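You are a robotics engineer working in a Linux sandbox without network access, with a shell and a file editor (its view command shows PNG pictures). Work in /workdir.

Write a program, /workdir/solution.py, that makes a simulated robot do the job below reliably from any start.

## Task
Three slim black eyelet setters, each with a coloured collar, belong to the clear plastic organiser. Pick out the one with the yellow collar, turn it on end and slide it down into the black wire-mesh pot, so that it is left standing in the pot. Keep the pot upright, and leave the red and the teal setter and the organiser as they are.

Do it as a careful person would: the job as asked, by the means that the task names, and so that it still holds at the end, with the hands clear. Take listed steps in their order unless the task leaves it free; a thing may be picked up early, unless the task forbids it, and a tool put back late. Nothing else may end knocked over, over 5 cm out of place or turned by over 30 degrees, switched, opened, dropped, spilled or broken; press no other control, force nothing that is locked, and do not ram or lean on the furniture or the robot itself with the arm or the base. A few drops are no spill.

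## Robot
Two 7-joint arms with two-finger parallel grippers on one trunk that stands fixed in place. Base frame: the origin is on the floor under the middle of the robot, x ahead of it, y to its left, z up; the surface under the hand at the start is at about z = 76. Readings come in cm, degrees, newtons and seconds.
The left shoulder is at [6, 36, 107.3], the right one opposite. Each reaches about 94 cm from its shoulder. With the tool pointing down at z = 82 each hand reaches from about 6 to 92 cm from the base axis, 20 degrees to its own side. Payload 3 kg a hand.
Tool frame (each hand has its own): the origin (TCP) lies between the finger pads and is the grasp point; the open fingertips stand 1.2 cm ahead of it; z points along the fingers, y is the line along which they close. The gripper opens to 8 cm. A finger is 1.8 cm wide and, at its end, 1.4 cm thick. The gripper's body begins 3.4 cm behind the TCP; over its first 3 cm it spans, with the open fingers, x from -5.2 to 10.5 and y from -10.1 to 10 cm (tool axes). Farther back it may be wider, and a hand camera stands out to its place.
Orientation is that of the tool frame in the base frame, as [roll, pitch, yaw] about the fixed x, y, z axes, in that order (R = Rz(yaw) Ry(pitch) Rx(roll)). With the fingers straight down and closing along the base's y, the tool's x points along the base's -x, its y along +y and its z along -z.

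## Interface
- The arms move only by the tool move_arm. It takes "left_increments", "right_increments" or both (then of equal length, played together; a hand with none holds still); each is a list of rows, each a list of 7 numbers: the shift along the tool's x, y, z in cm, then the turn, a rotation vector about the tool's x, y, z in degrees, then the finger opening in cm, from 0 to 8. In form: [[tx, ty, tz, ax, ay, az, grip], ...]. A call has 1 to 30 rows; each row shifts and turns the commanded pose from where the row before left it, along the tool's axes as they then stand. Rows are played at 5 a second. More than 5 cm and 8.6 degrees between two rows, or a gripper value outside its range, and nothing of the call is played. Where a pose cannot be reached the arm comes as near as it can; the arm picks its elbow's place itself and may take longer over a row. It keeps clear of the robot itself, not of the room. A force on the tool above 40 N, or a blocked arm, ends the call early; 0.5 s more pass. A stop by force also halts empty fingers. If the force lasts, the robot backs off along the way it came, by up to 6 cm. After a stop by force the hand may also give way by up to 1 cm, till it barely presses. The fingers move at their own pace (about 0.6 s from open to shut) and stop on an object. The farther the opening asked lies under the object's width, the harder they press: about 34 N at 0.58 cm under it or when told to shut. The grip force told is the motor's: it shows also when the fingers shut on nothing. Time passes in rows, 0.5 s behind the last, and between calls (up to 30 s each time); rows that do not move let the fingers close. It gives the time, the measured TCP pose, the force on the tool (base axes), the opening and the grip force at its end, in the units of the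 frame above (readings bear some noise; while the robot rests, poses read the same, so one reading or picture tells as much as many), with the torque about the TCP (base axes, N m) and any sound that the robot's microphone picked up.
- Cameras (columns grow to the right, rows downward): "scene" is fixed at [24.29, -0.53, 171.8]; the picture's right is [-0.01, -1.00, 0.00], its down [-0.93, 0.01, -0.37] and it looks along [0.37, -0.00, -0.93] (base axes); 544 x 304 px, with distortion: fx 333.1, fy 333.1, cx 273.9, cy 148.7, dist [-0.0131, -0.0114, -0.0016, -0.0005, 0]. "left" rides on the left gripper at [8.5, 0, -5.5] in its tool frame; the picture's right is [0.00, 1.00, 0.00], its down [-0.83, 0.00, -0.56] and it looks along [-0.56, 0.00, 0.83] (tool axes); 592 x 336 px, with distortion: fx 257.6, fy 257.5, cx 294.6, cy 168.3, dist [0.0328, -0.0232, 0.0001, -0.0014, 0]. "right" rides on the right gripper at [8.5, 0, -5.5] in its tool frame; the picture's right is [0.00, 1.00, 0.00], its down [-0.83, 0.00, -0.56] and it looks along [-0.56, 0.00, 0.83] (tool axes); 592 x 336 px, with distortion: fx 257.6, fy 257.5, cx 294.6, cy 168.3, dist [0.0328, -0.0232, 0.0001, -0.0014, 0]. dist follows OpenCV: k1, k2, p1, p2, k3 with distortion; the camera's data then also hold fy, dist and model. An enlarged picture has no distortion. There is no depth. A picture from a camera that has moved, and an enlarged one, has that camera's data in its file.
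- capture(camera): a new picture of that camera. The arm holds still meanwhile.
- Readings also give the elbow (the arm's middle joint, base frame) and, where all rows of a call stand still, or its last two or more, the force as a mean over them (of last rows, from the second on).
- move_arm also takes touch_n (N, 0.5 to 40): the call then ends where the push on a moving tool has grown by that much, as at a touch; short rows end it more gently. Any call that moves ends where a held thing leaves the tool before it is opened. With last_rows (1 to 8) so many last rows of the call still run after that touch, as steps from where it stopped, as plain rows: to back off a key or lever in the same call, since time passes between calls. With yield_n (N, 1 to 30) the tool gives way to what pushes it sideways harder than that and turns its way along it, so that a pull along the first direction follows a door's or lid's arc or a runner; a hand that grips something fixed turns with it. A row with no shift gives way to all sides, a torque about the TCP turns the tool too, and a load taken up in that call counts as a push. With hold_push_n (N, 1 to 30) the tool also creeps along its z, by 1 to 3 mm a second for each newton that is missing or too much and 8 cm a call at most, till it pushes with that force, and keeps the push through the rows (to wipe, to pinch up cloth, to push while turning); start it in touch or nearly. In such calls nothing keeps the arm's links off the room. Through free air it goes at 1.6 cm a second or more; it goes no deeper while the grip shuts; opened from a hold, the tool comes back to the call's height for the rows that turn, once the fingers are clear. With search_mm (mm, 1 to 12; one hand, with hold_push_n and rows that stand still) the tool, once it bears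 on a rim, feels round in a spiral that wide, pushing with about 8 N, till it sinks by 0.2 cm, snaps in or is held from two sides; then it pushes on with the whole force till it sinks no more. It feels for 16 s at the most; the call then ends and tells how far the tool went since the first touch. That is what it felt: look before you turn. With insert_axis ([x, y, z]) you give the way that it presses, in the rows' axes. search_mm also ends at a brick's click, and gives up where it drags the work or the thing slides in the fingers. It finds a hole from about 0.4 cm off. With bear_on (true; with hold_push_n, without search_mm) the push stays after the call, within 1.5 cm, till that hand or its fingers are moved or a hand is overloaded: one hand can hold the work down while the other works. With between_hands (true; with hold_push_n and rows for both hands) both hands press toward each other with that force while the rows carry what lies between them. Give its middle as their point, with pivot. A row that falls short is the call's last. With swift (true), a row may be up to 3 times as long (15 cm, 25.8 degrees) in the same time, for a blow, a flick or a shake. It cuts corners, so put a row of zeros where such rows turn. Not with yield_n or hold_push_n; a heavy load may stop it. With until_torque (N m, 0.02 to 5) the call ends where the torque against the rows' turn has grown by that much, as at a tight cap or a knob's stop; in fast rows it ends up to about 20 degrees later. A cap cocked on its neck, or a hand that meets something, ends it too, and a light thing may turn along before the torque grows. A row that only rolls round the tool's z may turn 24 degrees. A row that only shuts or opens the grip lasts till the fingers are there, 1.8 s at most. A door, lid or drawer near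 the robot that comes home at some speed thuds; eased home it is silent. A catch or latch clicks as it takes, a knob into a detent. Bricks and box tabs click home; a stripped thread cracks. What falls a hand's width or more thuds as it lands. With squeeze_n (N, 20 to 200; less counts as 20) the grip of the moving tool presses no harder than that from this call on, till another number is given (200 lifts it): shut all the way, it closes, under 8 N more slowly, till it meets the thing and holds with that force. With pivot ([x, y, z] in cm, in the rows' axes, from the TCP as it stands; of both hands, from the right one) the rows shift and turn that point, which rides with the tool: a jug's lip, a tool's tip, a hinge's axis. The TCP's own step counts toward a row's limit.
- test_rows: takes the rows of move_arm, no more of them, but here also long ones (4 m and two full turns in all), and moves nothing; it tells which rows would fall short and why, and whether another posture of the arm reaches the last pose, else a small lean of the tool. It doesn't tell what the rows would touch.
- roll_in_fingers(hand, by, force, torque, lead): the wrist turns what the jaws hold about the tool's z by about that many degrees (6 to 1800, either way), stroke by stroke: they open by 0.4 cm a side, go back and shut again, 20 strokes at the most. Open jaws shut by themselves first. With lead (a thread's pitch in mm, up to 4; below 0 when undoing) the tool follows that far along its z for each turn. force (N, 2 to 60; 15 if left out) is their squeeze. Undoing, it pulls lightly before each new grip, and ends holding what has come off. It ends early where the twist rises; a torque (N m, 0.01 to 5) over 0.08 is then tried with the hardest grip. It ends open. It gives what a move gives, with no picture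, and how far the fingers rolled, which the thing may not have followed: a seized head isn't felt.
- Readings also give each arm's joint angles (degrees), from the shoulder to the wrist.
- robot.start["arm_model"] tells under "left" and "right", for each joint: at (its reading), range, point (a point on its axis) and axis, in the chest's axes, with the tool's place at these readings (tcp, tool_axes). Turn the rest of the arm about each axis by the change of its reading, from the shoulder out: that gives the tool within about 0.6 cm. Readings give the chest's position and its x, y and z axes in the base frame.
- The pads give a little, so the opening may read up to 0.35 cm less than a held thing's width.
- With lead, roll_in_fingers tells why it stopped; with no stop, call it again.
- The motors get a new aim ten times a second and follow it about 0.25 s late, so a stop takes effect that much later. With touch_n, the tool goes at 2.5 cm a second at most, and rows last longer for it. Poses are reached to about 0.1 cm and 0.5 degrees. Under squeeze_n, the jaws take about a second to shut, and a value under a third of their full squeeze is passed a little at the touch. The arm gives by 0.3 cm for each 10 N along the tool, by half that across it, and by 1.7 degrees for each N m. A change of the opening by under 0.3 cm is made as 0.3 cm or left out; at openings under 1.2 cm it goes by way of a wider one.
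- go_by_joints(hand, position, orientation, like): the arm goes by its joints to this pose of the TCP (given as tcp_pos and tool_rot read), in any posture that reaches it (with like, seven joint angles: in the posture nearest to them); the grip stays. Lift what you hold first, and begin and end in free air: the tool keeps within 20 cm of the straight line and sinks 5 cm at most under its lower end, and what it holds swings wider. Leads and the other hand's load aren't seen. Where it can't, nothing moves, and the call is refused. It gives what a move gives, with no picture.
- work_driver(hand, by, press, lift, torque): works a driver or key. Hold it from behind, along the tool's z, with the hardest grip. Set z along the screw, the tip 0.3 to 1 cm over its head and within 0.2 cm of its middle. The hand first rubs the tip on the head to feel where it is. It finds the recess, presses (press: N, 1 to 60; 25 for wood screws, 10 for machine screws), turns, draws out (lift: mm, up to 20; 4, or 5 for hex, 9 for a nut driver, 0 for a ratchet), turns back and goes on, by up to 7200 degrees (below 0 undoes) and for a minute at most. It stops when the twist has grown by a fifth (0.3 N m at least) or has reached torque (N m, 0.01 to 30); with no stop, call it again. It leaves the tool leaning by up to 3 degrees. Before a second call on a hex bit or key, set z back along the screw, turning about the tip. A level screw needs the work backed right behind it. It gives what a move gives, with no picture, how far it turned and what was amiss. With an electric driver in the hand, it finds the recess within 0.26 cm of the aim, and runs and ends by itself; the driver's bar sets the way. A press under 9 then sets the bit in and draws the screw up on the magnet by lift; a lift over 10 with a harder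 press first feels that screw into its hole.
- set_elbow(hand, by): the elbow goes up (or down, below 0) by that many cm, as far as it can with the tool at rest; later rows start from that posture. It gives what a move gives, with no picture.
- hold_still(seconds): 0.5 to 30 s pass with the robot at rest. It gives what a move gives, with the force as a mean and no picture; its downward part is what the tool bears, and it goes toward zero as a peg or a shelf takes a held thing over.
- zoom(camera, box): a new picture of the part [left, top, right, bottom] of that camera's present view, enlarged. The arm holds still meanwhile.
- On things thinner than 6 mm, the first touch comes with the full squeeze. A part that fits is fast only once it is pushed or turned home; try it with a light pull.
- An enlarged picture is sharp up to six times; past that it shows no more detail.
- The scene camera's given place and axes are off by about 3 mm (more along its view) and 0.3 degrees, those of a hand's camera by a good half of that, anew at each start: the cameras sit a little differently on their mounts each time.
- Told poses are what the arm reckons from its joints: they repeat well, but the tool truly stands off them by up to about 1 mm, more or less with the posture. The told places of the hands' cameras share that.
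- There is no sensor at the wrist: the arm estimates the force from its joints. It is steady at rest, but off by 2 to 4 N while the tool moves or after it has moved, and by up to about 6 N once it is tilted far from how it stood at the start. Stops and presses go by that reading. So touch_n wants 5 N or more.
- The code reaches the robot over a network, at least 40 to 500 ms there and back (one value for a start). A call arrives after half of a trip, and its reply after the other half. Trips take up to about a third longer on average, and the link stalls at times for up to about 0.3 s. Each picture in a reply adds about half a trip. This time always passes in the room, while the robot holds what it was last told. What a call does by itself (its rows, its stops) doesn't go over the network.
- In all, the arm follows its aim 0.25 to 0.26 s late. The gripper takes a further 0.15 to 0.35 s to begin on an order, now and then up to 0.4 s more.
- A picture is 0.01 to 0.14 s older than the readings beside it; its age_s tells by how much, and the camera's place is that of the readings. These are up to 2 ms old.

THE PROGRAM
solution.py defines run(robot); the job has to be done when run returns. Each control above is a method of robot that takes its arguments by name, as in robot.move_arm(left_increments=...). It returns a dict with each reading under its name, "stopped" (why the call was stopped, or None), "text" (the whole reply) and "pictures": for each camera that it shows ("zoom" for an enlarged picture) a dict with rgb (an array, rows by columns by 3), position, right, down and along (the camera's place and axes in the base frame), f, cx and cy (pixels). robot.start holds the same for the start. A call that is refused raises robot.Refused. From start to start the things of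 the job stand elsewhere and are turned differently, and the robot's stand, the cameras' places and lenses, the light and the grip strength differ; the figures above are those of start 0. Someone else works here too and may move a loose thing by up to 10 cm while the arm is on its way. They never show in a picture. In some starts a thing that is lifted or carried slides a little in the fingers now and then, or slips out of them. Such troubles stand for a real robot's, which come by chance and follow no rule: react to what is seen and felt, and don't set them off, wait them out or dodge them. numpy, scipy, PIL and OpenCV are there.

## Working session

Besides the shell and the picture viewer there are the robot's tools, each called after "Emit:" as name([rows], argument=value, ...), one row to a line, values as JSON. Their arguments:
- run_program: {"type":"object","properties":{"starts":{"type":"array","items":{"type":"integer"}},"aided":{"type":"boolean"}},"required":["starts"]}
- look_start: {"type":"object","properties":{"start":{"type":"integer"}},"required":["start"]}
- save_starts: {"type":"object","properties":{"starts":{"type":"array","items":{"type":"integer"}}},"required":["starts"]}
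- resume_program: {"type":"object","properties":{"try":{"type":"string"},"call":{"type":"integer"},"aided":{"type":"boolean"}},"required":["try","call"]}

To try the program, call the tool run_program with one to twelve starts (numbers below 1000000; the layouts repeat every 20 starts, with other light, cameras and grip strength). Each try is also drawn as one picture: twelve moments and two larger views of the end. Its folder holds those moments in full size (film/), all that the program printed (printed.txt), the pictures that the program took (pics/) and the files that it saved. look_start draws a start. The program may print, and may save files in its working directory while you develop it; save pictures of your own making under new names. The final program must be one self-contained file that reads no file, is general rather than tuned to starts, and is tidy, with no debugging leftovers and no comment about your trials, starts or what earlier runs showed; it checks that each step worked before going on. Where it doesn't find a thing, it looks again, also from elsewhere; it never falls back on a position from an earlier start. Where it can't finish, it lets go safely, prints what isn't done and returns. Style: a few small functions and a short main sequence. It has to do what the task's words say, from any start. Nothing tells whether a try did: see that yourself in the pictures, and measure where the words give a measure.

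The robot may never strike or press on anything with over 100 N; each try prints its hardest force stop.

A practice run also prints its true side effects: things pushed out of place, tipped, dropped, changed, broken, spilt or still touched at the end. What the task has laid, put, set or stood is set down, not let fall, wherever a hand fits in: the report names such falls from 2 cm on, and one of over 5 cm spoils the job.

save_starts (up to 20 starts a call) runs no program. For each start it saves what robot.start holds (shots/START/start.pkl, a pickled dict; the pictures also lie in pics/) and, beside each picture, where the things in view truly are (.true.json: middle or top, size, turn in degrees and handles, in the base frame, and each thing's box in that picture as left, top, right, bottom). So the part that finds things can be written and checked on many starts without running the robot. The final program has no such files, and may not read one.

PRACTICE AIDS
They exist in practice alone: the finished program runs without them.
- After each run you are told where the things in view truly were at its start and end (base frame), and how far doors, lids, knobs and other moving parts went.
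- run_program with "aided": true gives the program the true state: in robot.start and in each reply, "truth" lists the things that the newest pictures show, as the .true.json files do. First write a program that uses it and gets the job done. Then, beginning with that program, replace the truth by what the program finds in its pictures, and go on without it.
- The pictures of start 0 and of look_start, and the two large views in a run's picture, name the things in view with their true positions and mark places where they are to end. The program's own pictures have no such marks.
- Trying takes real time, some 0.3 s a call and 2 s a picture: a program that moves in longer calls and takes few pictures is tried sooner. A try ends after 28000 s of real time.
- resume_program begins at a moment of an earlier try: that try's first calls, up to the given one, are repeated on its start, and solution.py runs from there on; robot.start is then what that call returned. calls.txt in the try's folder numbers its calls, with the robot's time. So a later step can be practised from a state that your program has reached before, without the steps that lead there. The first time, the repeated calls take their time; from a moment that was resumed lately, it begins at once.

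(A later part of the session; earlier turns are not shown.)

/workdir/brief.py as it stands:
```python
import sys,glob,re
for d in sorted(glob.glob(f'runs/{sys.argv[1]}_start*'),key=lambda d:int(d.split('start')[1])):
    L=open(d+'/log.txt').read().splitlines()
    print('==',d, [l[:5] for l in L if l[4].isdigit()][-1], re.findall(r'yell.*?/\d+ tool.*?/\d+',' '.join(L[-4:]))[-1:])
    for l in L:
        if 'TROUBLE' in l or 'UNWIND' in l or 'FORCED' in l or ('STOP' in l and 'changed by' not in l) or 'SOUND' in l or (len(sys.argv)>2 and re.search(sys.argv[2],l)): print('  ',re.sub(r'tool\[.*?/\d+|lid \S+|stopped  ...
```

Emit:
run_program(starts=[51,61,74,50,35,27], aided=true)

```text
start 51: the program ran to its end; ended at 95 s after 62 calls; force stops 0; side effects: none; picture: runs/022_start51/film.png
truly, at the start (base frame, cm): yellow eyelet setter middle [76.5, 1.2, 84.0], turned -90.0 degrees; tool pot middle [48.7, -14.6, 80.9], turned -18.0 degrees; red setter grip middle [81.0, 15.9, 86.8], slid to -0.0 (shut 0.0, open 4.0); red eyelet setter middle [77.4, 15.8, 84.2], turned -90.0 degrees; teal eyelet setter middle [79.3, 12.3, 85.8], turned 99.0 degrees; teal setter grip middle [75.5, 11.5, 83.3], slid to -0.0 (shut 0.0, open 4.0); setting mat middle [63.0, -28.5, 76.1], turned -89.0 degrees; torn envelope middle [59.7, 16.0, 78.2], turned -90.0 degrees; maroon button middle [61.0, 18.1, 77.4], turned -70.0 degrees; black button middle [62.1, 18.1, 77.3], turned -70.0 degrees; green button middle [59.9, 18.2, 77.4], turned -70.0 degrees; seed bead bag middle [68.4, 16.2, 78.8], turned -90.0 degrees; organiser lid middle [80.1, 4.9, 85.4], turned to 144.1 degrees (shut 0.0, open 144.0); topaz gem jar middle [61.2, 10.3, 78.2], turned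 -90.0 degrees; amber gem jar middle [63.2, 10.3, 78.2], turned -90.0 degrees; purple gem jar middle [59.2, 10.3, 78.2], turned -90.0 degrees
truly, at the end (base frame, cm): yellow eyelet setter middle [50.5, -14.4, 81.0], turned 179.0 degrees; tool pot middle [48.7, -14.6, 80.9], turned -18.0 degrees; yellow setter grip middle [51.5, -14.3, 85.4], slid to -0.0 (shut 0.0, open 4.0); eyelet dish middle [65.0, -48.0, 77.2], turned -90.0 degrees; setting mat middle [63.0, -28.5, 76.1], turned -89.0 degrees; torn envelope middle [59.7, 16.0, 78.2], turned -90.0 degrees; brad box middle [59.9, 16.2, 76.7], turned -90.0 degrees; embossing press middle [67.7, 54.0, 79.2], turned -90.0 degrees; gem jar lid middle [57.9, 10.3, 78.2], turned -90.0 degrees
truly, parts that move: red setter grip slides from 0 (shut) to 40 (open) mm: -0 at the start, -0 to -0 on the way, -0 at the end; teal setter grip slides from 0 (shut) to 40 (open) mm: -0 at the start, -0 to -0 on the way, -0 at the end; organiser lid turns from 0 (shut) to 144 (open) degrees: 144.1 at the start, 144.1 to 144.2 on the way, 144.2 at the end; press lever turns from -48 (shut) to 1 (open) degrees: -48 at the start, -48 to -48 on the way, -48 at the end; yellow setter grip slides from 0 (shut) to 40 (open) mm: -0 at the start, -0 to 0.2 on the way, -0 at the end
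Done.

start 61: the program ran to its end; ended at 91 s after 63 calls; force stops 0; side effects: none; picture: runs/022_start61/film.png
truly, at the start (base frame, cm): yellow eyelet setter middle [86.5, 1.2, 84.0], turned -90.0 degrees; tool pot middle [54.0, -27.4, 80.9], turned -34.0 degrees; gem jar lid middle [67.9, 10.3, 78.2], turned -90.0 degrees; torn envelope middle [69.7, 16.0, 78.2], turned -90.0 degrees; purple gem jar middle [69.2, 10.3, 78.2], turned -90.0 degrees; topaz gem jar middle [71.2, 10.3, 78.2], turned -90.0 degrees; green button middle [69.9, 18.2, 77.4], turned -70.0 degrees; maroon button middle [71.0, 18.2, 77.4], turned -70.0 degrees; amber gem jar middle [73.2, 10.3, 78.2], turned -90.0 degrees; brad box middle [69.9, 16.2, 76.7], turned -90.0 degrees; teal setter grip middle [85.5, 11.5, 83.3], slid to -0.0 (shut 0.0, open 4.0); red eyelet setter middle [87.4, 15.9, 84.2], turned -90.0 degrees; mauve gem jar middle [75.2, 10.3, 78.2], turned -90.0 degrees; teal eyelet setter middle [89.3, 12.4, 85.8], turned 99.0 degrees; red setter grip middle [91.0, 15.9, 86.8], slid to -0.0 (shut 0.0, open 4.0); rose gem jar middle [77.2, 10.3, 78.2], turned -90.0 degrees
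truly, at the end (base frame, cm): yellow eyelet setter middle [55.9, -27.3, 81.0], turned 179.0 degrees; tool pot middle [54.0, -27.4, 80.9], turned -34.0 degrees; yellow setter grip middle [56.9, -27.2, 85.4], slid to -0.0 (shut 0.0, open 4.0)
truly, parts that move: teal setter grip slides from 0 (shut) to 40 (open) mm: -0 at the start, -0 to -0 on the way, -0 at the end; red setter grip slides from 0 (shut) to 40 (open) mm: -0 at the start, -0 to -0 on the way, -0 at the end; yellow setter grip slides from 0 (shut) to 40 (open) mm: -0 at the start, -0 to 0.3 on the way, -0 at the end; organiser lid turns from 0 (shut) to 144 (open) degrees: 144.1 at the start, 144.1 to 144.3 on the way, 144.3 at the end
Done.

start 74: the program ran to its end; ended at 119 s after 63 calls; force stops 0; side effects: none; picture: runs/022_start74/film.png
truly, at the start (base frame, cm): yellow eyelet setter middle [86.5, 1.2, 84.0], turned -90.0 degrees; tool pot middle [48.7, -20.6, 80.9], turned 165.0 degrees; torn envelope middle [69.7, 16.0, 78.2], turned -90.0 degrees; gem jar lid middle [67.9, 10.3, 78.2], turned -90.0 degrees; green button middle [69.9, 18.2, 77.4], turned -70.0 degrees; purple gem jar middle [69.2, 10.3, 78.2], turned -90.0 degrees; maroon button middle [71.0, 18.2, 77.4], turned -70.0 degrees; brad box middle [69.9, 16.2, 76.7], turned -90.0 degrees; topaz gem jar middle [71.2, 10.3, 78.2], turned -90.0 degrees; amber gem jar middle [73.2, 10.3, 78.2], turned -90.0 degrees; letter charm middle [68.3, 6.6, 76.3], turned -90.0 degrees; mauve gem jar middle [75.2, 10.3, 78.2], turned -90.0 degrees; seed bead bag middle [78.4, 16.2, 78.8], turned -90.0 degrees; ribbon slide middle [70.7, 4.8, 76.3], turned -90.0 degrees; rose gem jar middle [77.2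, 10.3, 78.2], turned -90.0 degrees; leaf charm packet middle [77.5, 16.1, 76.8], turned -90.0 degrees
truly, at the end (base frame, cm): yellow eyelet setter middle [50.5, -20.4, 81.0], turned -180.0 degrees; tool pot middle [48.7, -20.6, 80.9], turned 165.0 degrees; yellow setter grip middle [51.5, -20.4, 85.4], slid to -0.0 (shut 0.0, open 4.0)
truly, parts that move: yellow setter grip slides from 0 (shut) to 40 (open) mm: -0 at the start, -0 to 0.3 on the way, -0 at the end; organiser lid turns from 0 (shut) to 144 (open) degrees: 144.1 at the start, 144.1 to 144.2 on the way, 144.2 at the end; teal setter grip slides from 0 (shut) to 40 (open) mm: -0 at the start, -0 to -0 on the way, -0 at the end; red setter grip slides from 0 (shut) to 40 (open) mm: -0 at the start, -0 to -0 on the way, -0 at the end
Done.

start 50: the program ran to its end; ended at 100 s after 63 calls; force stops 0; side effects: none; picture: runs/022_start50/film.png
truly, at the start (base frame, cm): yellow eyelet setter middle [86.5, 6.2, 84.0], turned -90.0 degrees; tool pot middle [57.7, -12.5, 80.9], turned 96.0 degrees; torn envelope middle [69.7, 21.0, 78.2], turned -90.0 degrees; gem jar lid middle [67.9, 15.3, 78.2], turned -90.0 degrees; green button middle [69.9, 23.2, 77.4], turned -70.0 degrees; maroon button middle [71.0, 23.1, 77.4], turned -70.0 degrees; purple gem jar middle [69.2, 15.3, 78.2], turned -90.0 degrees; brad box middle [70.0, 21.2, 76.7], turned -90.0 degrees; eyelet dish middle [75.0, -43.0, 77.2], turned -90.0 degrees; topaz gem jar middle [71.2, 15.3, 78.2], turned -90.0 degrees; setting mat middle [73.0, -23.5, 76.1], turned -89.0 degrees; amber gem jar middle [73.2, 15.3, 78.2], turned -90.0 degrees; mauve gem jar middle [75.2, 15.3, 78.2], turned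 -90.0 degrees; letter charm middle [68.3, 11.6, 76.3], turned -90.0 degrees; seed bead bag middle [78.4, 21.2, 78.8], turned -90.0 degrees; red eyelet setter middle [87.4, 20.8, 84.2], turned -90.0 degrees
truly, at the end (base frame, cm): yellow eyelet setter middle [59.3, -12.3, 81.0], turned 179.0 degrees; tool pot middle [57.7, -12.5, 80.9], turned 96.0 degrees; yellow setter grip middle [60.5, -12.2, 85.3], slid to -0.0 (shut 0.0, open 4.0); torn envelope middle [69.7, 21.0, 78.2], turned -90.0 degrees
truly, parts that move: yellow setter grip slides from 0 (shut) to 40 (open) mm: -0 at the start, -0 to 0.2 on the way, -0 at the end; organiser lid turns from 0 (shut) to 144 (open) degrees: 144.1 at the start, 144.1 to 144.2 on the way, 144.2 at the end; teal setter grip slides from 0 (shut) to 40 (open) mm: -0 at the start, -0 to -0 on the way, -0 at the end; red setter grip slides from 0 (shut) to 40 (open) mm: -0 at the start, -0 to -0 on the way, -0 at the end
Done.

start 35: the program ran to its end; ended at 106 s after 64 calls; force stops 0; side effects: none; picture: runs/022_start35/film.png
truly, at the start (base frame, cm): yellow eyelet setter middle [81.5, 11.2, 84.0], turned -90.0 degrees; tool pot middle [38.7, 2.4, 80.9], turned 97.0 degrees; torn envelope middle [64.7, 26.0, 78.2], turned -90.0 degrees; press lever middle [75.1, 64.0, 90.2], turned to -48.0 degrees (shut -48.0, open 1.0); brad box middle [65.0, 26.2, 76.7], turned -90.0 degrees; gem jar lid middle [62.9, 20.3, 78.2], turned -90.0 degrees; red eyelet setter middle [82.4, 25.8, 84.2], turned -90.0 degrees; purple gem jar middle [64.2, 20.3, 78.2], turned -90.0 degrees; topaz gem jar middle [66.2, 20.3, 78.2], turned -90.0 degrees; red setter grip middle [86.0, 25.9, 86.8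], slid to -0.0 (shut 0.0, open 4.0); seed bead bag middle [73.4, 26.2, 78.8], turned -90.0 degrees; amber gem jar middle [68.2, 20.3, 78.2], turned -90.0 degrees; setting mat middle [68.0, -18.5, 76.1], turned -89.0 degrees; teal setter grip middle [80.5, 21.5, 83.3], slid to -0.0 (shut 0.0, open 4.0); teal eyelet setter middle [84.3, 22.3, 85.8], turned 99.0 degrees; leaf charm packet middle [72.5, 26.1, 76.8], turned -90.0 degrees
truly, at the end (base frame, cm): yellow eyelet setter middle [40.2, 2.3, 80.9], turned -179.0 degrees; tool pot middle [38.8, 2.4, 80.9], turned 97.0 degrees; torn envelope middle [64.7, 26.0, 78.2], turned -90.0 degrees; brad box middle [64.9, 26.2, 76.7], turned -90.0 degrees; gem jar lid middle [62.9, 20.3, 78.2], turned -90.0 degrees; eyelet dish middle [70.0, -38.0, 77.2], turned -90.0 degrees; purple gem jar middle [64.2, 20.3, 78.2], turned -90.0 degrees; topaz gem jar middle [66.2, 20.3, 78.2], turned -90.0 degrees; yellow setter grip middle [41.4, 2.1, 85.3], slid to -0.0 (shut 0.0, open 4.0); bead scale tare button middle [61.4, -66.5, 77.9], slid to -0.0 (shut 0.0, open 0.2); amber gem jar middle [68.2, 20.3, 78.2], turned -90.0 degrees
truly, parts that move: press lever turns from -48 (shut) to 1 (open) degrees: -48 at the start, -48 to -48 on the way, -48 at the end; red setter grip slides from 0 (shut) to 40 (open) mm: -0 at the start, -0 to -0 on the way, -0 at the end; teal setter grip slides from 0 (shut) to 40 (open) mm: -0 at the start, -0 to -0 on the way, -0 at the end; yellow setter grip slides from 0 (shut) to 40 (open) mm: -0 at the start, -0 to 0.1 on the way, -0 at the end; organiser lid turns from 0 (shut) to 144 (open) degrees: 144.1 at the start, 144.1 to 144.2 on the way, 144.2 at the end; bead scale tare button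 slides from 0 (shut) to 2 (open) mm: -0 at the start, -0 to -0 on the way, -0 at the end
Done.

start 27: the program ran to its end; ended at 94 s after 62 calls; force stops 0; side effects: none; picture: runs/022_start27/film.png
truly, at the start (base frame, cm): yellow eyelet setter middle [81.5, 1.2, 84.0], turned -90.0 degrees; tool pot middle [49.5, -12.0, 80.9], turned 61.0 degrees; red eyelet setter middle [82.4, 15.9, 84.2], turned -90.0 degrees; teal setter grip middle [80.5, 11.5, 83.3], slid to -0.0 (shut 0.0, open 4.0); torn envelope middle [64.7, 16.0, 78.2], turned -90.0 degrees; teal eyelet setter middle [84.3, 12.4, 85.8], turned 99.0 degrees; red setter grip middle [86.0, 15.9, 86.8], slid to -0.0 (shut 0.0, open 4.0); gem jar lid middle [62.9, 10.3, 78.2], turned -90.0 degrees; purple gem jar middle [64.2, 10.3, 78.2], turned -90.0 degrees; topaz gem jar middle [66.2, 10.3, 78.2], turned -90.0 degrees; maroon button middle [66.0, 18.2, 77.4], turned -70.0 degrees; green button middle [64.9, 18.2, 77.4], turned -70.0 degrees; amber gem jar middle [68.2, 10.3, 78.2], turned -90.0 degrees; black button middle [67.1, 18.2, 77.3], turned -70.0 degrees; mauve gem jar middle [70.2, 10.3, 78.2], turned -90.0 degrees; brad box middle [64.9, 16.2, 76.7], turned -90.0 degrees
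truly, at the end (base frame, cm): yellow eyelet setter middle [51.3, -11.9, 81.0], turned -179.0 degrees; tool pot middle [49.5, -12.0, 80.9], turned 61.0 degrees; yellow setter grip middle [52.4, -11.9, 85.3], slid to -0.0 (shut 0.0, open 4.0); setting mat middle [68.0, -28.5, 76.1], turned -88.0 degrees; eyelet dish middle [70.0, -48.0, 77.2], turned -90.0 degrees; torn envelope middle [64.7, 16.0, 78.2], turned -90.0 degrees
truly, parts that move: teal setter grip slides from 0 (shut) to 40 (open) mm: -0 at the start, -0 to -0 on the way, -0 at the end; red setter grip slides from 0 (shut) to 40 (open) mm: -0 at the start, -0 to -0 on the way, -0 at the end; press lever turns from -48 (shut) to 1 (open) degrees: -48 at the start, -48 to -48 on the way, -48 at the end; yellow setter grip slides from 0 (shut) to 40 (open) mm: -0 at the start, -0 to 0.2 on the way, -0 at the end; organiser lid turns from 0 (shut) to 144 (open) degrees: 144.1 at the start, 144.1 to 144.2 on the way, 144.2 at the end
Done.
```

```bash
cd /workdir && python t15.py 22; python brief.py 22 | head -60
```

```text
022_start35  [5.0,0.0,0.0,1.0]      close +0.06 insp +1.00 ax +0.07 y +0.10 tcp_above 0.80 False org +0.0
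022_start50  [5.0,0.0,0.0,1.0]      close +0.08 insp +0.94 ax +0.34 y +0.00 tcp_above 0.81 False org +0.0
022_start51  [5.0,0.0,0.0,1.0]      close +0.08 insp +0.69 ax +0.15 y -0.10 tcp_above 0.86 False org +0.0
022_start61  [5.0,0.0,0.0,1.0]      close +0.14 insp +0.75 ax +0.23 y -0.10 tcp_above 0.89 False org +0.0
022_start27  [5.0,0.0,0.0,1.0]      close +0.08 insp +1.02 ax +0.29 y -0.20 tcp_above 0.92 False org +0.0
022_start74  [5.0,0.0,0.0,1.0]      close +0.14 insp +0.61 ax +0.20 y -0.30 tcp_above 0.95 False org +0.0
[ 0.1   0.83  0.21 -0.1   0.87] [0.03 0.16 0.09 0.13 0.05]
```

View /workdir/runs/022_start51/film.png

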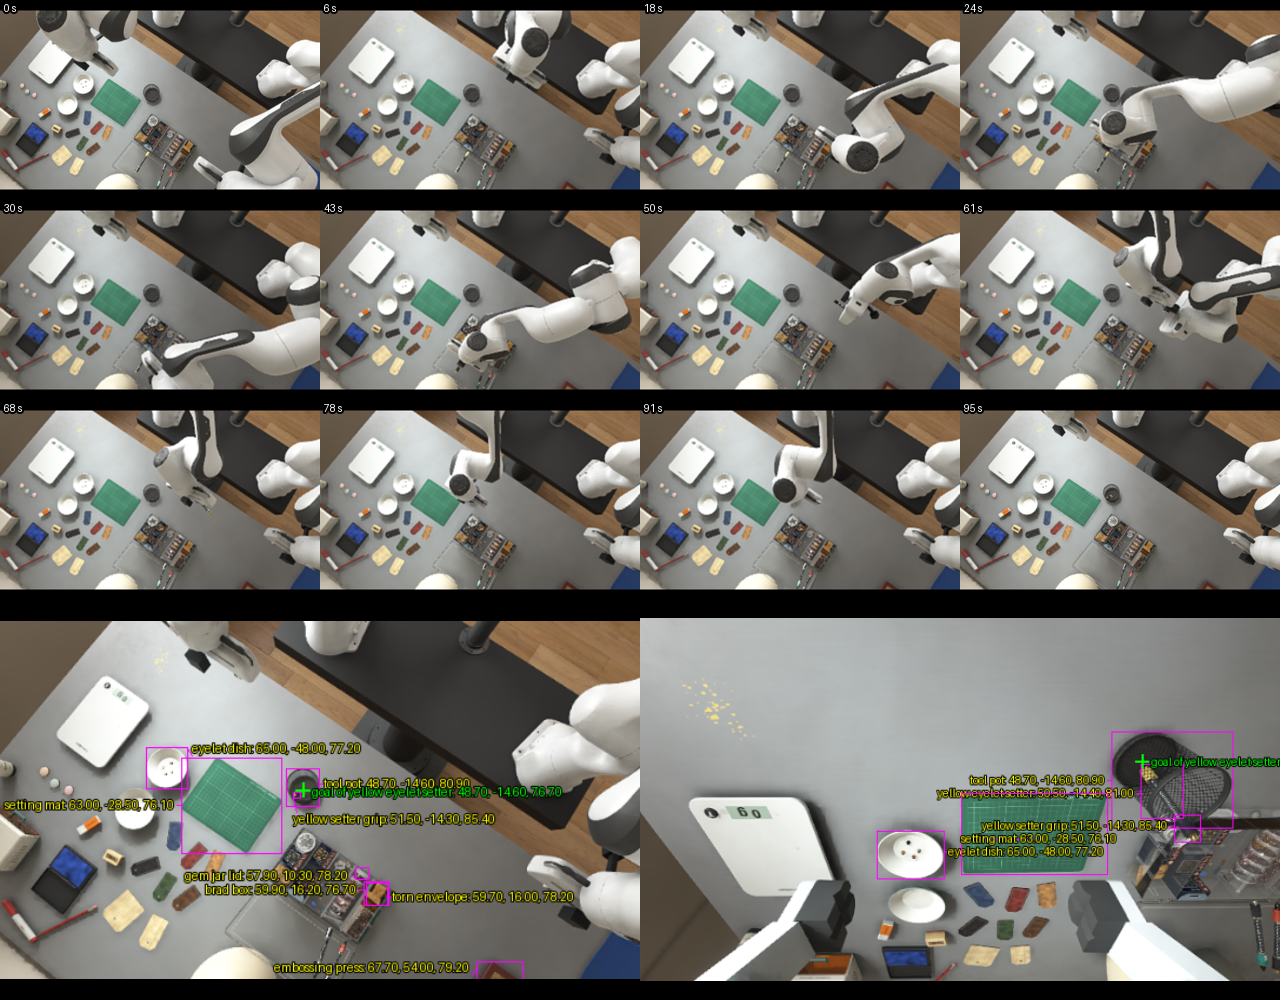

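Emit:
run_program(starts=[0,2,5,3,16,31,32,21], aided=true)

```text
start 0: the program ran to its end; ended at 190 s after 108 calls; force stops 0; side effects: none; picture: runs/023_start0/film.png
truly, at the start (base frame, cm): yellow eyelet setter middle [81.5, 6.2, 84.0], turned -90.0 degrees; tool pot middle [51.1, -4.7, 80.9], turned -84.0 degrees; setting mat middle [68.0, -23.5, 76.1], turned -89.0 degrees; eyelet pot lid middle [64.9, -1.1, 78.8], turned -90.0 degrees; torn envelope middle [64.7, 21.0, 78.2], turned -90.0 degrees; green button middle [64.9, 23.2, 77.4], turned -70.0 degrees; gem jar lid middle [62.9, 15.3, 78.2], turned -90.0 degrees; maroon button middle [66.0, 23.1, 77.4], turned -70.0 degrees; purple gem jar middle [64.2, 15.3, 78.2], turned -90.0 degrees; eyelet pot middle [64.7, -1.1, 77.5], turned -90.0 degrees; brad box middle [65.0, 21.2, 76.7], turned -90.0 degrees; topaz gem jar middle [66.2, 15.3, 78.2], turned -90.0 degrees; amber gem jar middle [68.2, 15.3, 78.2], turned -90.0 degrees; eyelet dish middle [70.0, -43.0, 77.2], turned -90.0 degrees; red eyelet setter middle [82.4, 20.8, 84.2], turned -90.0 degrees; pewter flower snap box middle [70.5, -1.2, 77.3], turned -90.0 degrees
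truly, at the end (base frame, cm): yellow eyelet setter middle [52.7, -4.7, 81.0], turned -100.0 degrees; tool pot middle [51.1, -4.7, 80.9], turned -84.0 degrees; black eyelet middle [68.4, -43.4, 77.0], turned -90.0 degrees; eyelet dish middle [70.0, -43.0, 77.2], turned -90.0 degrees; torn envelope middle [64.6, 21.0, 78.2], turned -91.0 degrees; nickel eyelet middle [70.3, -41.8, 77.0], turned -90.0 degrees; maroon button middle [65.9, 23.2, 77.4], turned -71.0 degrees; brass eyelet middle [70.7, -44.5, 77.0], turned -90.0 degrees; copper eyelet middle [71.7, -42.8, 77.0], turned -90.0 degrees; press lever middle [75.1, 59.0, 90.2], turned to -48.0 degrees (shut -48.0, open 1.0); yellow setter grip middle [53.9, -4.6, 85.3], slid to -0.0 (shut 0.0, open 4.0); setting mat middle [68.0, -23.5, 76.1], turned -89.0 degrees; purple gem jar middle [64.1, 15.3, 78.2], turned -91.0 degrees
truly, parts that move: press lever turns from -48 (shut) to 1 (open) degrees: -48 at the start, -48 to -48 on the way, -48 at the end; yellow setter grip slides from 0 (shut) to 40 (open) mm: -0 at the start, -0 to -0 on the way, -0 at the end; organiser lid turns from 0 (shut) to 144 (open) degrees: 144.1 at the start, 144.1 to 145.8 on the way, 145.8 at the end; teal setter grip slides from 0 (shut) to 40 (open) mm: -0 at the start, -0 to -0 on the way, -0 at the end; red setter grip slides from 0 (shut) to 40 (open) mm: -0 at the start, -0 to -0 on the way, -0 at the end
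Looking afresh: forced drop
Done.

start 2: the program ran to its end; ended at 169 s after 108 calls; force stops 0; side effects: none; picture: runs/023_start2/film.png
truly, at the start (base frame, cm): yellow eyelet setter middle [81.5, 6.2, 84.0], turned -90.0 degrees; tool pot middle [42.5, -3.0, 80.9], turned 17.0 degrees; torn envelope middle [64.7, 21.0, 78.2], turned -90.0 degrees; maroon button middle [66.0, 23.1, 77.4], turned -70.0 degrees; red eyelet setter middle [82.4, 20.8, 84.2], turned -90.0 degrees; brad box middle [65.0, 21.2, 76.7], turned -90.0 degrees; red setter grip middle [86.0, 20.9, 86.8], slid to -0.0 (shut 0.0, open 4.0); gem jar lid middle [62.9, 15.3, 78.2], turned -90.0 degrees; purple gem jar middle [64.2, 15.3, 78.2], turned -90.0 degrees; topaz gem jar middle [66.2, 15.3, 78.2], turned -90.0 degrees; teal setter grip middle [80.5, 16.5, 83.3], slid to -0.0 (shut 0.0, open 4.0); seed bead bag middle [73.4, 21.2, 78.8], turned -90.0 degrees; teal eyelet setter middle [84.3, 17.3, 85.8], turned 99.0 degrees; amber gem jar middle [68.2, 15.3, 78.2], turned -90.0 degrees; mauve gem jar middle [70.2, 15.3, 78.2], turned -90.0 degrees; leaf charm packet middle [72.5, 21.1, 76.8], turned -90.0 degrees
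truly, at the end (base frame, cm): yellow eyelet setter middle [44.3, -2.9, 81.0], turned -90.0 degrees; tool pot middle [42.5, -3.0, 80.9], turned 17.0 degrees; black eyelet middle [68.4, -43.4, 77.0], turned -90.0 degrees; torn envelope middle [64.5, 21.0, 78.2], turned -91.0 degrees; eyelet dish middle [70.0, -43.0, 77.2], turned -90.0 degrees; brad box middle [64.8, 21.3, 76.7], turned -91.0 degrees; yellow setter grip middle [45.3, -3.0, 85.4], slid to -0.0 (shut 0.0, open 4.0); gem jar lid middle [62.7, 15.4, 78.2], turned -91.0 degrees; setting mat middle [68.0, -23.5, 76.1], turned -89.0 degrees; purple gem jar middle [64.0, 15.4, 78.2], turned -91.0 degrees
truly, parts that move: red setter grip slides from 0 (shut) to 40 (open) mm: -0 at the start, -0 to -0 on the way, -0 at the end; teal setter grip slides from 0 (shut) to 40 (open) mm: -0 at the start, -0 to -0 on the way, -0 at the end; press lever turns from -48 (shut) to 1 (open) degrees: -48 at the start, -48 to -48 on the way, -48 at the end; yellow setter grip slides from 0 (shut) to 40 (open) mm: -0 at the start, -0 to -0 on the way, -0 at the end; organiser lid turns from 0 (shut) to 144 (open) degrees: 144.1 at the start, 144.1 to 146.9 on the way, 146.9 at the end
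Looking afresh: forced drop
Done.

start 5: the program ran to its end; ended at 466 s after 255 calls; force stops 0; side effects: setter small was pushed out of place; setter medium was pushed out of place; organiser lid was changed; picture: runs/023_start5/film.png
truly, at the start (base frame, cm): yellow eyelet setter middle [81.5, 11.2, 84.0], turned -90.0 degrees; tool pot middle [52.8, -1.1, 80.9], turned 13.0 degrees; setting mat middle [68.0, -18.5, 76.1], turned -89.0 degrees; gem jar lid middle [62.9, 20.3, 78.2], turned -90.0 degrees; purple gem jar middle [64.2, 20.3, 78.2], turned -90.0 degrees; torn envelope middle [64.7, 26.0, 78.2], turned -90.0 degrees; topaz gem jar middle [66.2, 20.3, 78.2], turned -90.0 degrees; amber gem jar middle [68.2, 20.3, 78.2], turned -90.0 degrees; green button middle [64.9, 28.2, 77.4], turned -70.0 degrees; maroon button middle [66.0, 28.1, 77.4], turned -70.0 degrees; brad box middle [65.0, 26.2, 76.7], turned -90.0 degrees; mauve gem jar middle [70.2, 20.3, 78.2], turned -90.0 degrees; teal setter grip middle [80.5, 21.5, 83.3], slid to -0.0 (shut 0.0, open 4.0); rose gem jar middle [72.2, 20.3, 78.2], turned -90.0 degrees; red eyelet setter middle [82.4, 25.8, 84.2], turned -90.0 degrees; bead organiser middle [70.1, 15.0, 78.7], turned -90.0 degrees
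truly, at the end (base frame, cm): yellow eyelet setter middle [91.9, 10.5, 78.5], turned -2.0 degrees; tool pot middle [52.8, -1.1, 80.9], turned 13.0 degrees; torn envelope middle [64.2, 26.1, 78.2], turned -92.0 degrees; gem jar lid middle [62.1, 20.5, 78.2], turned -92.0 degrees; brad box middle [64.4, 26.3, 76.7], turned -92.0 degrees; purple gem jar middle [63.4, 20.5, 78.2], turned -92.0 degrees; eyelet dish middle [70.0, -38.0, 77.2], turned -90.0 degrees; topaz gem jar middle [65.4, 20.4, 78.2], turned -92.0 degrees; copper eyelet middle [71.7, -37.8, 77.0], turned -90.0 degrees; letter charm middle [62.4, 16.8, 76.3], turned -92.0 degrees; amber gem jar middle [67.4, 20.3, 78.2], turned -92.0 degrees; bead scale tare button middle [61.4, -66.5, 77.9], slid to -0.0 (shut 0.0, open 0.2)
truly, parts that move: teal setter grip slides from 0 (shut) to 40 (open) mm: -0 at the start, -0 to -0 on the way, -0 at the end; yellow setter grip slides from 0 (shut) to 40 (open) mm: -0 at the start, -0 to -0 on the way, -0 at the end; organiser lid turns from 0 (shut) to 144 (open) degrees: 144.1 at the start, 144.1 to 190 on the way, 190 at the end; red setter grip slides from 0 (shut) to 40 (open) mm: -0 at the start, -0 to -0 on the way, -0 at the end; bead scale tare button slides from 0 (shut) to 2 (open) mm: -0 at the start, -0 to -0 on the way, -0 at the end
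Looking afresh: forced drop
Looking afresh: the setter is no longer where it was
Looking afresh: the fingers could not get at the setter
Looking afresh: the fingers could not get at the setter
Looking afresh: the fingers could not get at the setter
Looking afresh: the fingers could not get at the setter
Looking afresh: the fingers could not get at the setter
Looking afresh: the fingers could not get at the setter
Looking afresh: the fingers could not get at the setter
Not done: the yellow setter was not seen standing in the pot, in the pot's own place.

start 3: the program ran to its end; ended at 103 s after 63 calls; force stops 0; side effects: none; picture: runs/023_start3/film.png
truly, at the start (base frame, cm): yellow eyelet setter middle [81.5, 6.2, 84.0], turned -90.0 degrees; tool pot middle [46.5, -18.4, 80.9], turned 77.0 degrees; gem jar lid middle [62.9, 15.3, 78.2], turned -90.0 degrees; purple gem jar middle [64.2, 15.3, 78.2], turned -90.0 degrees; torn envelope middle [64.7, 21.0, 78.2], turned -90.0 degrees; topaz gem jar middle [66.2, 15.3, 78.2], turned -90.0 degrees; green button middle [64.9, 23.2, 77.4], turned -70.0 degrees; amber gem jar middle [68.2, 15.3, 78.2], turned -90.0 degrees; maroon button middle [66.0, 23.2, 77.4], turned -70.0 degrees; brad box middle [64.9, 21.2, 76.7], turned -90.0 degrees; letter charm middle [63.3, 11.6, 76.3], turned -90.0 degrees; mauve gem jar middle [70.2, 15.3, 78.2], turned -90.0 degrees; ribbon slide middle [65.7, 9.8, 76.3], turned -90.0 degrees; bead organiser middle [70.1, 10.0, 78.7], turned -90.0 degrees; rose gem jar middle [72.2, 15.3, 78.2], turned -90.0 degrees; teal setter grip middle [80.5, 16.5, 83.3], slid to -0.0 (shut 0.0, open 4.0)
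truly, at the end (base frame, cm): yellow eyelet setter middle [48.3, -18.3, 81.0], turned 178.0 degrees; tool pot middle [46.5, -18.4, 80.9], turned 77.0 degrees; yellow setter grip middle [49.3, -18.3, 85.4], slid to -0.0 (shut 0.0, open 4.0); torn envelope middle [64.7, 21.0, 78.2], turned -90.0 degrees; eyelet dish middle [70.0, -43.0, 77.2], turned -90.0 degrees; gem jar lid middle [62.9, 15.3, 78.2], turned -90.0 degrees; setting mat middle [68.0, -23.5, 76.1], turned -88.0 degrees; purple gem jar middle [64.2, 15.3, 78.2], turned -90.0 degrees
truly, parts that move: teal setter grip slides from 0 (shut) to 40 (open) mm: -0 at the start, -0 to -0 on the way, -0 at the end; press lever turns from -48 (shut) to 1 (open) degrees: -48 at the start, -48 to -48 on the way, -48 at the end; yellow setter grip slides from 0 (shut) to 40 (open) mm: -0 at the start, -0 to 0.2 on the way, -0 at the end; organiser lid turns from 0 (shut) to 144 (open) degrees: 144.1 at the start, 144.1 to 144.2 on the way, 144.2 at the end; red setter grip slides from 0 (shut) to 40 (open) mm: -0 at the start, -0 to -0 on the way, -0 at the end
Done.

start 16: the program ran to its end; ended at 98 s after 63 calls; force stops 0; side effects: none; picture: runs/023_start16/film.png
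truly, at the start (base frame, cm): yellow eyelet setter middle [81.5, 6.2, 84.0], turned -90.0 degrees; tool pot middle [41.3, -17.5, 80.9], turned 50.0 degrees; gem jar lid middle [62.9, 15.3, 78.2], turned -90.0 degrees; purple gem jar middle [64.2, 15.3, 78.2], turned -90.0 degrees; topaz gem jar middle [66.2, 15.3, 78.2], turned -90.0 degrees; torn envelope middle [64.7, 21.0, 78.2], turned -90.0 degrees; teal setter grip middle [80.5, 16.5, 83.3], slid to -0.0 (shut 0.0, open 4.0); amber gem jar middle [68.2, 15.3, 78.2], turned -90.0 degrees; teal eyelet setter middle [84.3, 17.4, 85.8], turned 99.0 degrees; mauve gem jar middle [70.2, 15.3, 78.2], turned -90.0 degrees; red eyelet setter middle [82.4, 20.9, 84.2], turned -90.0 degrees; green button middle [64.9, 23.2, 77.4], turned -70.0 degrees; maroon button middle [66.0, 23.2, 77.4], turned -70.0 degrees; red setter grip middle [86.0, 20.9, 86.8], slid to -0.0 (shut 0.0, open 4.0); letter charm middle [63.3, 11.6, 76.3], turned -90.0 degrees; brad box middle [64.9, 21.2, 76.7], turned -90.0 degrees
truly, at the end (base frame, cm): yellow eyelet setter middle [42.8, -17.6, 80.9], turned -180.0 degrees; tool pot middle [41.4, -17.5, 80.9], turned 50.0 degrees; yellow setter grip middle [44.1, -17.7, 85.2], slid to -0.0 (shut 0.0, open 4.0); torn envelope middle [64.7, 21.0, 78.2], turned -90.0 degrees; eyelet dish middle [70.0, -43.0, 77.2], turned -90.0 degrees; brad box middle [64.9, 21.2, 76.7], turned -90.0 degrees; gem jar lid middle [62.9, 15.3, 78.2], turned -90.0 degrees; setting mat middle [68.0, -23.5, 76.1], turned -88.0 degrees; purple gem jar middle [64.2, 15.3, 78.2], turned -90.0 degrees
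truly, parts that move: teal setter grip slides from 0 (shut) to 40 (open) mm: -0 at the start, -0 to -0 on the way, -0 at the end; red setter grip slides from 0 (shut) to 40 (open) mm: -0 at the start, -0 to -0 on the way, -0 at the end; press lever turns from -48 (shut) to 1 (open) degrees: -48 at the start, -48 to -48 on the way, -48 at the end; yellow setter grip slides from 0 (shut) to 40 (open) mm: -0 at the start, -0 to 0.2 on the way, -0 at the end; organiser lid turns from 0 (shut) to 144 (open) degrees: 144.1 at the start, 144.1 to 144.2 on the way, 144.2 at the end
Done.

start 31: the program ran to its end; ended at 114 s after 63 calls; force stops 0; side effects: none; picture: runs/023_start31/film.png
truly, at the start (base frame, cm): yellow eyelet setter middle [76.5, 1.2, 84.0], turned -90.0 degrees; tool pot middle [48.7, -14.6, 80.9], turned -18.0 degrees; gem jar lid middle [57.9, 10.3, 78.2], turned -90.0 degrees; purple gem jar middle [59.2, 10.3, 78.2], turned -90.0 degrees; topaz gem jar middle [61.2, 10.3, 78.2], turned -90.0 degrees; torn envelope middle [59.7, 16.0, 78.2], turned -90.0 degrees; amber gem jar middle [63.2, 10.3, 78.2], turned -90.0 degrees; green button middle [59.9, 18.2, 77.4], turned -70.0 degrees; letter charm middle [58.3, 6.6, 76.3], turned -90.0 degrees; maroon button middle [61.0, 18.1, 77.4], turned -70.0 degrees; brad box middle [59.9, 16.2, 76.7], turned -90.0 degrees; mauve gem jar middle [65.2, 10.3, 78.2], turned -90.0 degrees; ribbon slide middle [60.7, 4.8, 76.3], turned -90.0 degrees; bead organiser middle [65.1, 5.0, 78.7], turned -90.0 degrees; gold star snap box middle [60.7, -0.5, 77.3], turned -91.0 degrees; rose gem jar middle [67.2, 10.3, 78.2], turned -90.0 degrees
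truly, at the end (base frame, cm): yellow eyelet setter middle [50.6, -14.6, 81.0], turned 178.0 degrees; tool pot middle [48.7, -14.6, 80.9], turned -18.0 degrees; yellow setter grip middle [51.6, -14.5, 85.4], slid to -0.0 (shut 0.0, open 4.0); press lever middle [70.1, 54.0, 90.2], turned to -48.0 degrees (shut -48.0, open 1.0); eyelet dish middle [65.0, -48.0, 77.2], turned -90.0 degrees; setting mat middle [63.0, -28.5, 76.1], turned -89.0 degrees; torn envelope middle [59.7, 16.0, 78.2], turned -90.0 degrees; brad box middle [59.9, 16.2, 76.7], turned -90.0 degrees; embossing press middle [67.7, 54.0, 79.2], turned -90.0 degrees; gem jar lid middle [57.9, 10.3, 78.2], turned -90.0 degrees
truly, parts that move: press lever turns from -48 (shut) to 1 (open) degrees: -48 at the start, -48 to -48 on the way, -48 at the end; teal setter grip slides from 0 (shut) to 40 (open) mm: -0 at the start, -0 to -0 on the way, -0 at the end; yellow setter grip slides from 0 (shut) to 40 (open) mm: -0 at the start, -0 to 0.1 on the way, -0 at the end; organiser lid turns from 0 (shut) to 144 (open) degrees: 144.1 at the start, 144.1 to 144.2 on the way, 144.2 at the end; red setter grip slides from 0 (shut) to 40 (open) mm: -0 at the start, -0 to -0 on the way, -0 at the end
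Done.

start 32: the program ran to its end; ended at 547 s after 379 calls; force stops 0; side effects: setter medium was pushed out of place; setter small was pushed out of place; organiser lid was changed; picture: runs/023_start32/film.png
truly, at the start (base frame, cm): yellow eyelet setter middle [76.5, 6.2, 84.0], turned -90.0 degrees; tool pot middle [38.9, -10.2, 80.9], turned -95.0 degrees; red eyelet setter middle [77.4, 20.8, 84.2], turned -90.0 degrees; red setter grip middle [81.0, 20.9, 86.8], slid to -0.0 (shut 0.0, open 4.0); maroon button middle [61.0, 23.1, 77.4], turned -70.0 degrees; torn envelope middle [59.7, 21.0, 78.2], turned -90.0 degrees; teal eyelet setter middle [79.3, 17.3, 85.8], turned 99.0 degrees; brass button middle [58.6, 22.5, 77.4], turned -70.0 degrees; teal setter grip middle [75.5, 16.5, 83.3], slid to -0.0 (shut 0.0, open 4.0); seed bead bag middle [68.4, 21.2, 78.8], turned -90.0 degrees; brad box middle [60.0, 21.2, 76.7], turned -90.0 degrees; setting mat middle [63.0, -23.5, 76.1], turned -89.0 degrees; leaf charm packet middle [67.5, 21.1, 76.8], turned -90.0 degrees; topaz gem jar middle [61.2, 15.3, 78.2], turned -90.0 degrees; purple gem jar middle [59.2, 15.3, 78.2], turned -90.0 degrees; amber gem jar middle [63.2, 15.3, 78.2], turned -90.0 degrees
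truly, at the end (base frame, cm): yellow eyelet setter middle [78.9, 7.6, 79.8], turned -83.0 degrees; tool pot middle [38.9, -10.2, 80.9], turned -95.0 degrees; torn envelope middle [58.7, 21.6, 78.2], turned -94.0 degrees; eyelet dish middle [65.0, -43.0, 77.2], turned -90.0 degrees; setting mat middle [63.0, -23.5, 76.1], turned -89.0 degrees; purple gem jar middle [57.9, 15.9, 78.2], turned -93.0 degrees; topaz gem jar middle [59.9, 15.8, 78.2], turned -93.0 degrees; amber gem jar middle [61.9, 15.7, 78.2], turned -93.0 degrees; seed bead bag middle [67.3, 21.3, 78.8], turned -93.0 degrees; leaf charm packet middle [66.4, 21.3, 76.8], turned -93.0 degrees; mauve gem jar middle [63.9, 15.6, 78.2], turned -93.0 degrees
truly, parts that move: red setter grip slides from 0 (shut) to 40 (open) mm: -0 at the start, -0 to -0 on the way, -0 at the end; teal setter grip slides from 0 (shut) to 40 (open) mm: -0 at the start, -0 to -0 on the way, -0 at the end; press lever turns from -48 (shut) to 1 (open) degrees: -48 at the start, -48 to -48 on the way, -48 at the end; yellow setter grip slides from 0 (shut) to 40 (open) mm: -0 at the start, -0 to -0 on the way, -0 at the end; organiser lid turns from 0 (shut) to 144 (open) degrees: 144.1 at the start, 144.1 to 190 on the way, 190 at the end
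Looking afresh: the setter slipped out of the fingers
Looking afresh: the setter slipped out of the fingers
Looking afresh: the setter slipped out of the fingers
Looking afresh: the setter slipped out of the fingers
Looking afresh: the fingers could not get at the setter
Looking afresh: the fingers could not get at the setter
Looking afresh: the fingers could not get at the setter
Looking afresh: the fingers could not get at the setter
Looking afresh: the fingers could not get at the setter
Looking afresh: the fingers could not get at the setter
Looking afresh: the fingers could not get at the setter
Looking afresh: the fingers could not get at the setter
Not done: the yellow setter was not seen standing in the pot, in the pot's own place.

start 21: the program ran to its end; ended at 502 s after 282 calls; force stops 0; side effects: none; picture: runs/023_start21/film.png
truly, at the start (base frame, cm): yellow eyelet setter middle [86.5, 1.2, 84.0], turned -90.0 degrees; tool pot middle [54.0, -27.4, 80.9], turned -34.0 degrees; torn envelope middle [69.7, 16.0, 78.2], turned -90.0 degrees; gem jar lid middle [67.9, 10.3, 78.2], turned -90.0 degrees; green button middle [69.9, 18.2, 77.4], turned -70.0 degrees; purple gem jar middle [69.2, 10.3, 78.2], turned -90.0 degrees; maroon button middle [71.0, 18.1, 77.4], turned -70.0 degrees; black button middle [72.1, 18.1, 77.3], turned -70.0 degrees; brad box middle [69.9, 16.2, 76.7], turned -90.0 degrees; topaz gem jar middle [71.2, 10.3, 78.2], turned -90.0 degrees; amber gem jar middle [73.2, 10.3, 78.2], turned -90.0 degrees; mauve gem jar middle [75.2, 10.3, 78.2], turned -90.0 degrees; letter charm middle [68.3, 6.6, 76.3], turned -90.0 degrees; seed bead bag middle [78.4, 16.2, 78.8], turned -90.0 degrees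; setting mat middle [73.0, -28.5, 76.1], turned -89.0 degrees; rose gem jar middle [77.2, 10.3, 78.2], turned -90.0 degrees
truly, at the end (base frame, cm): yellow eyelet setter middle [56.0, -27.4, 81.0], turned -60.0 degrees; tool pot middle [54.0, -27.4, 80.9], turned -34.0 degrees; yellow setter grip middle [56.9, -27.4, 85.4], slid to -0.0 (shut 0.0, open 4.0)
truly, parts that move: yellow setter grip slides from 0 (shut) to 40 (open) mm: -0 at the start, -0 to 0.3 on the way, -0 at the end; organiser lid turns from 0 (shut) to 144 (open) degrees: 144.1 at the start, 144.1 to 144.3 on the way, 144.3 at the end; teal setter grip slides from 0 (shut) to 40 (open) mm: -0 at the start, -0 to -0 on the way, -0 at the end; red setter grip slides from 0 (shut) to 40 (open) mm: -0 at the start, -0 to -0 on the way, -0 at the end
Looking afresh: the setter slipped out of the fingers
Looking afresh: the setter slipped out of the fingers
Looking afresh: the setter slipped out of the fingers
Looking afresh: the setter slipped out of the fingers
Done.
```

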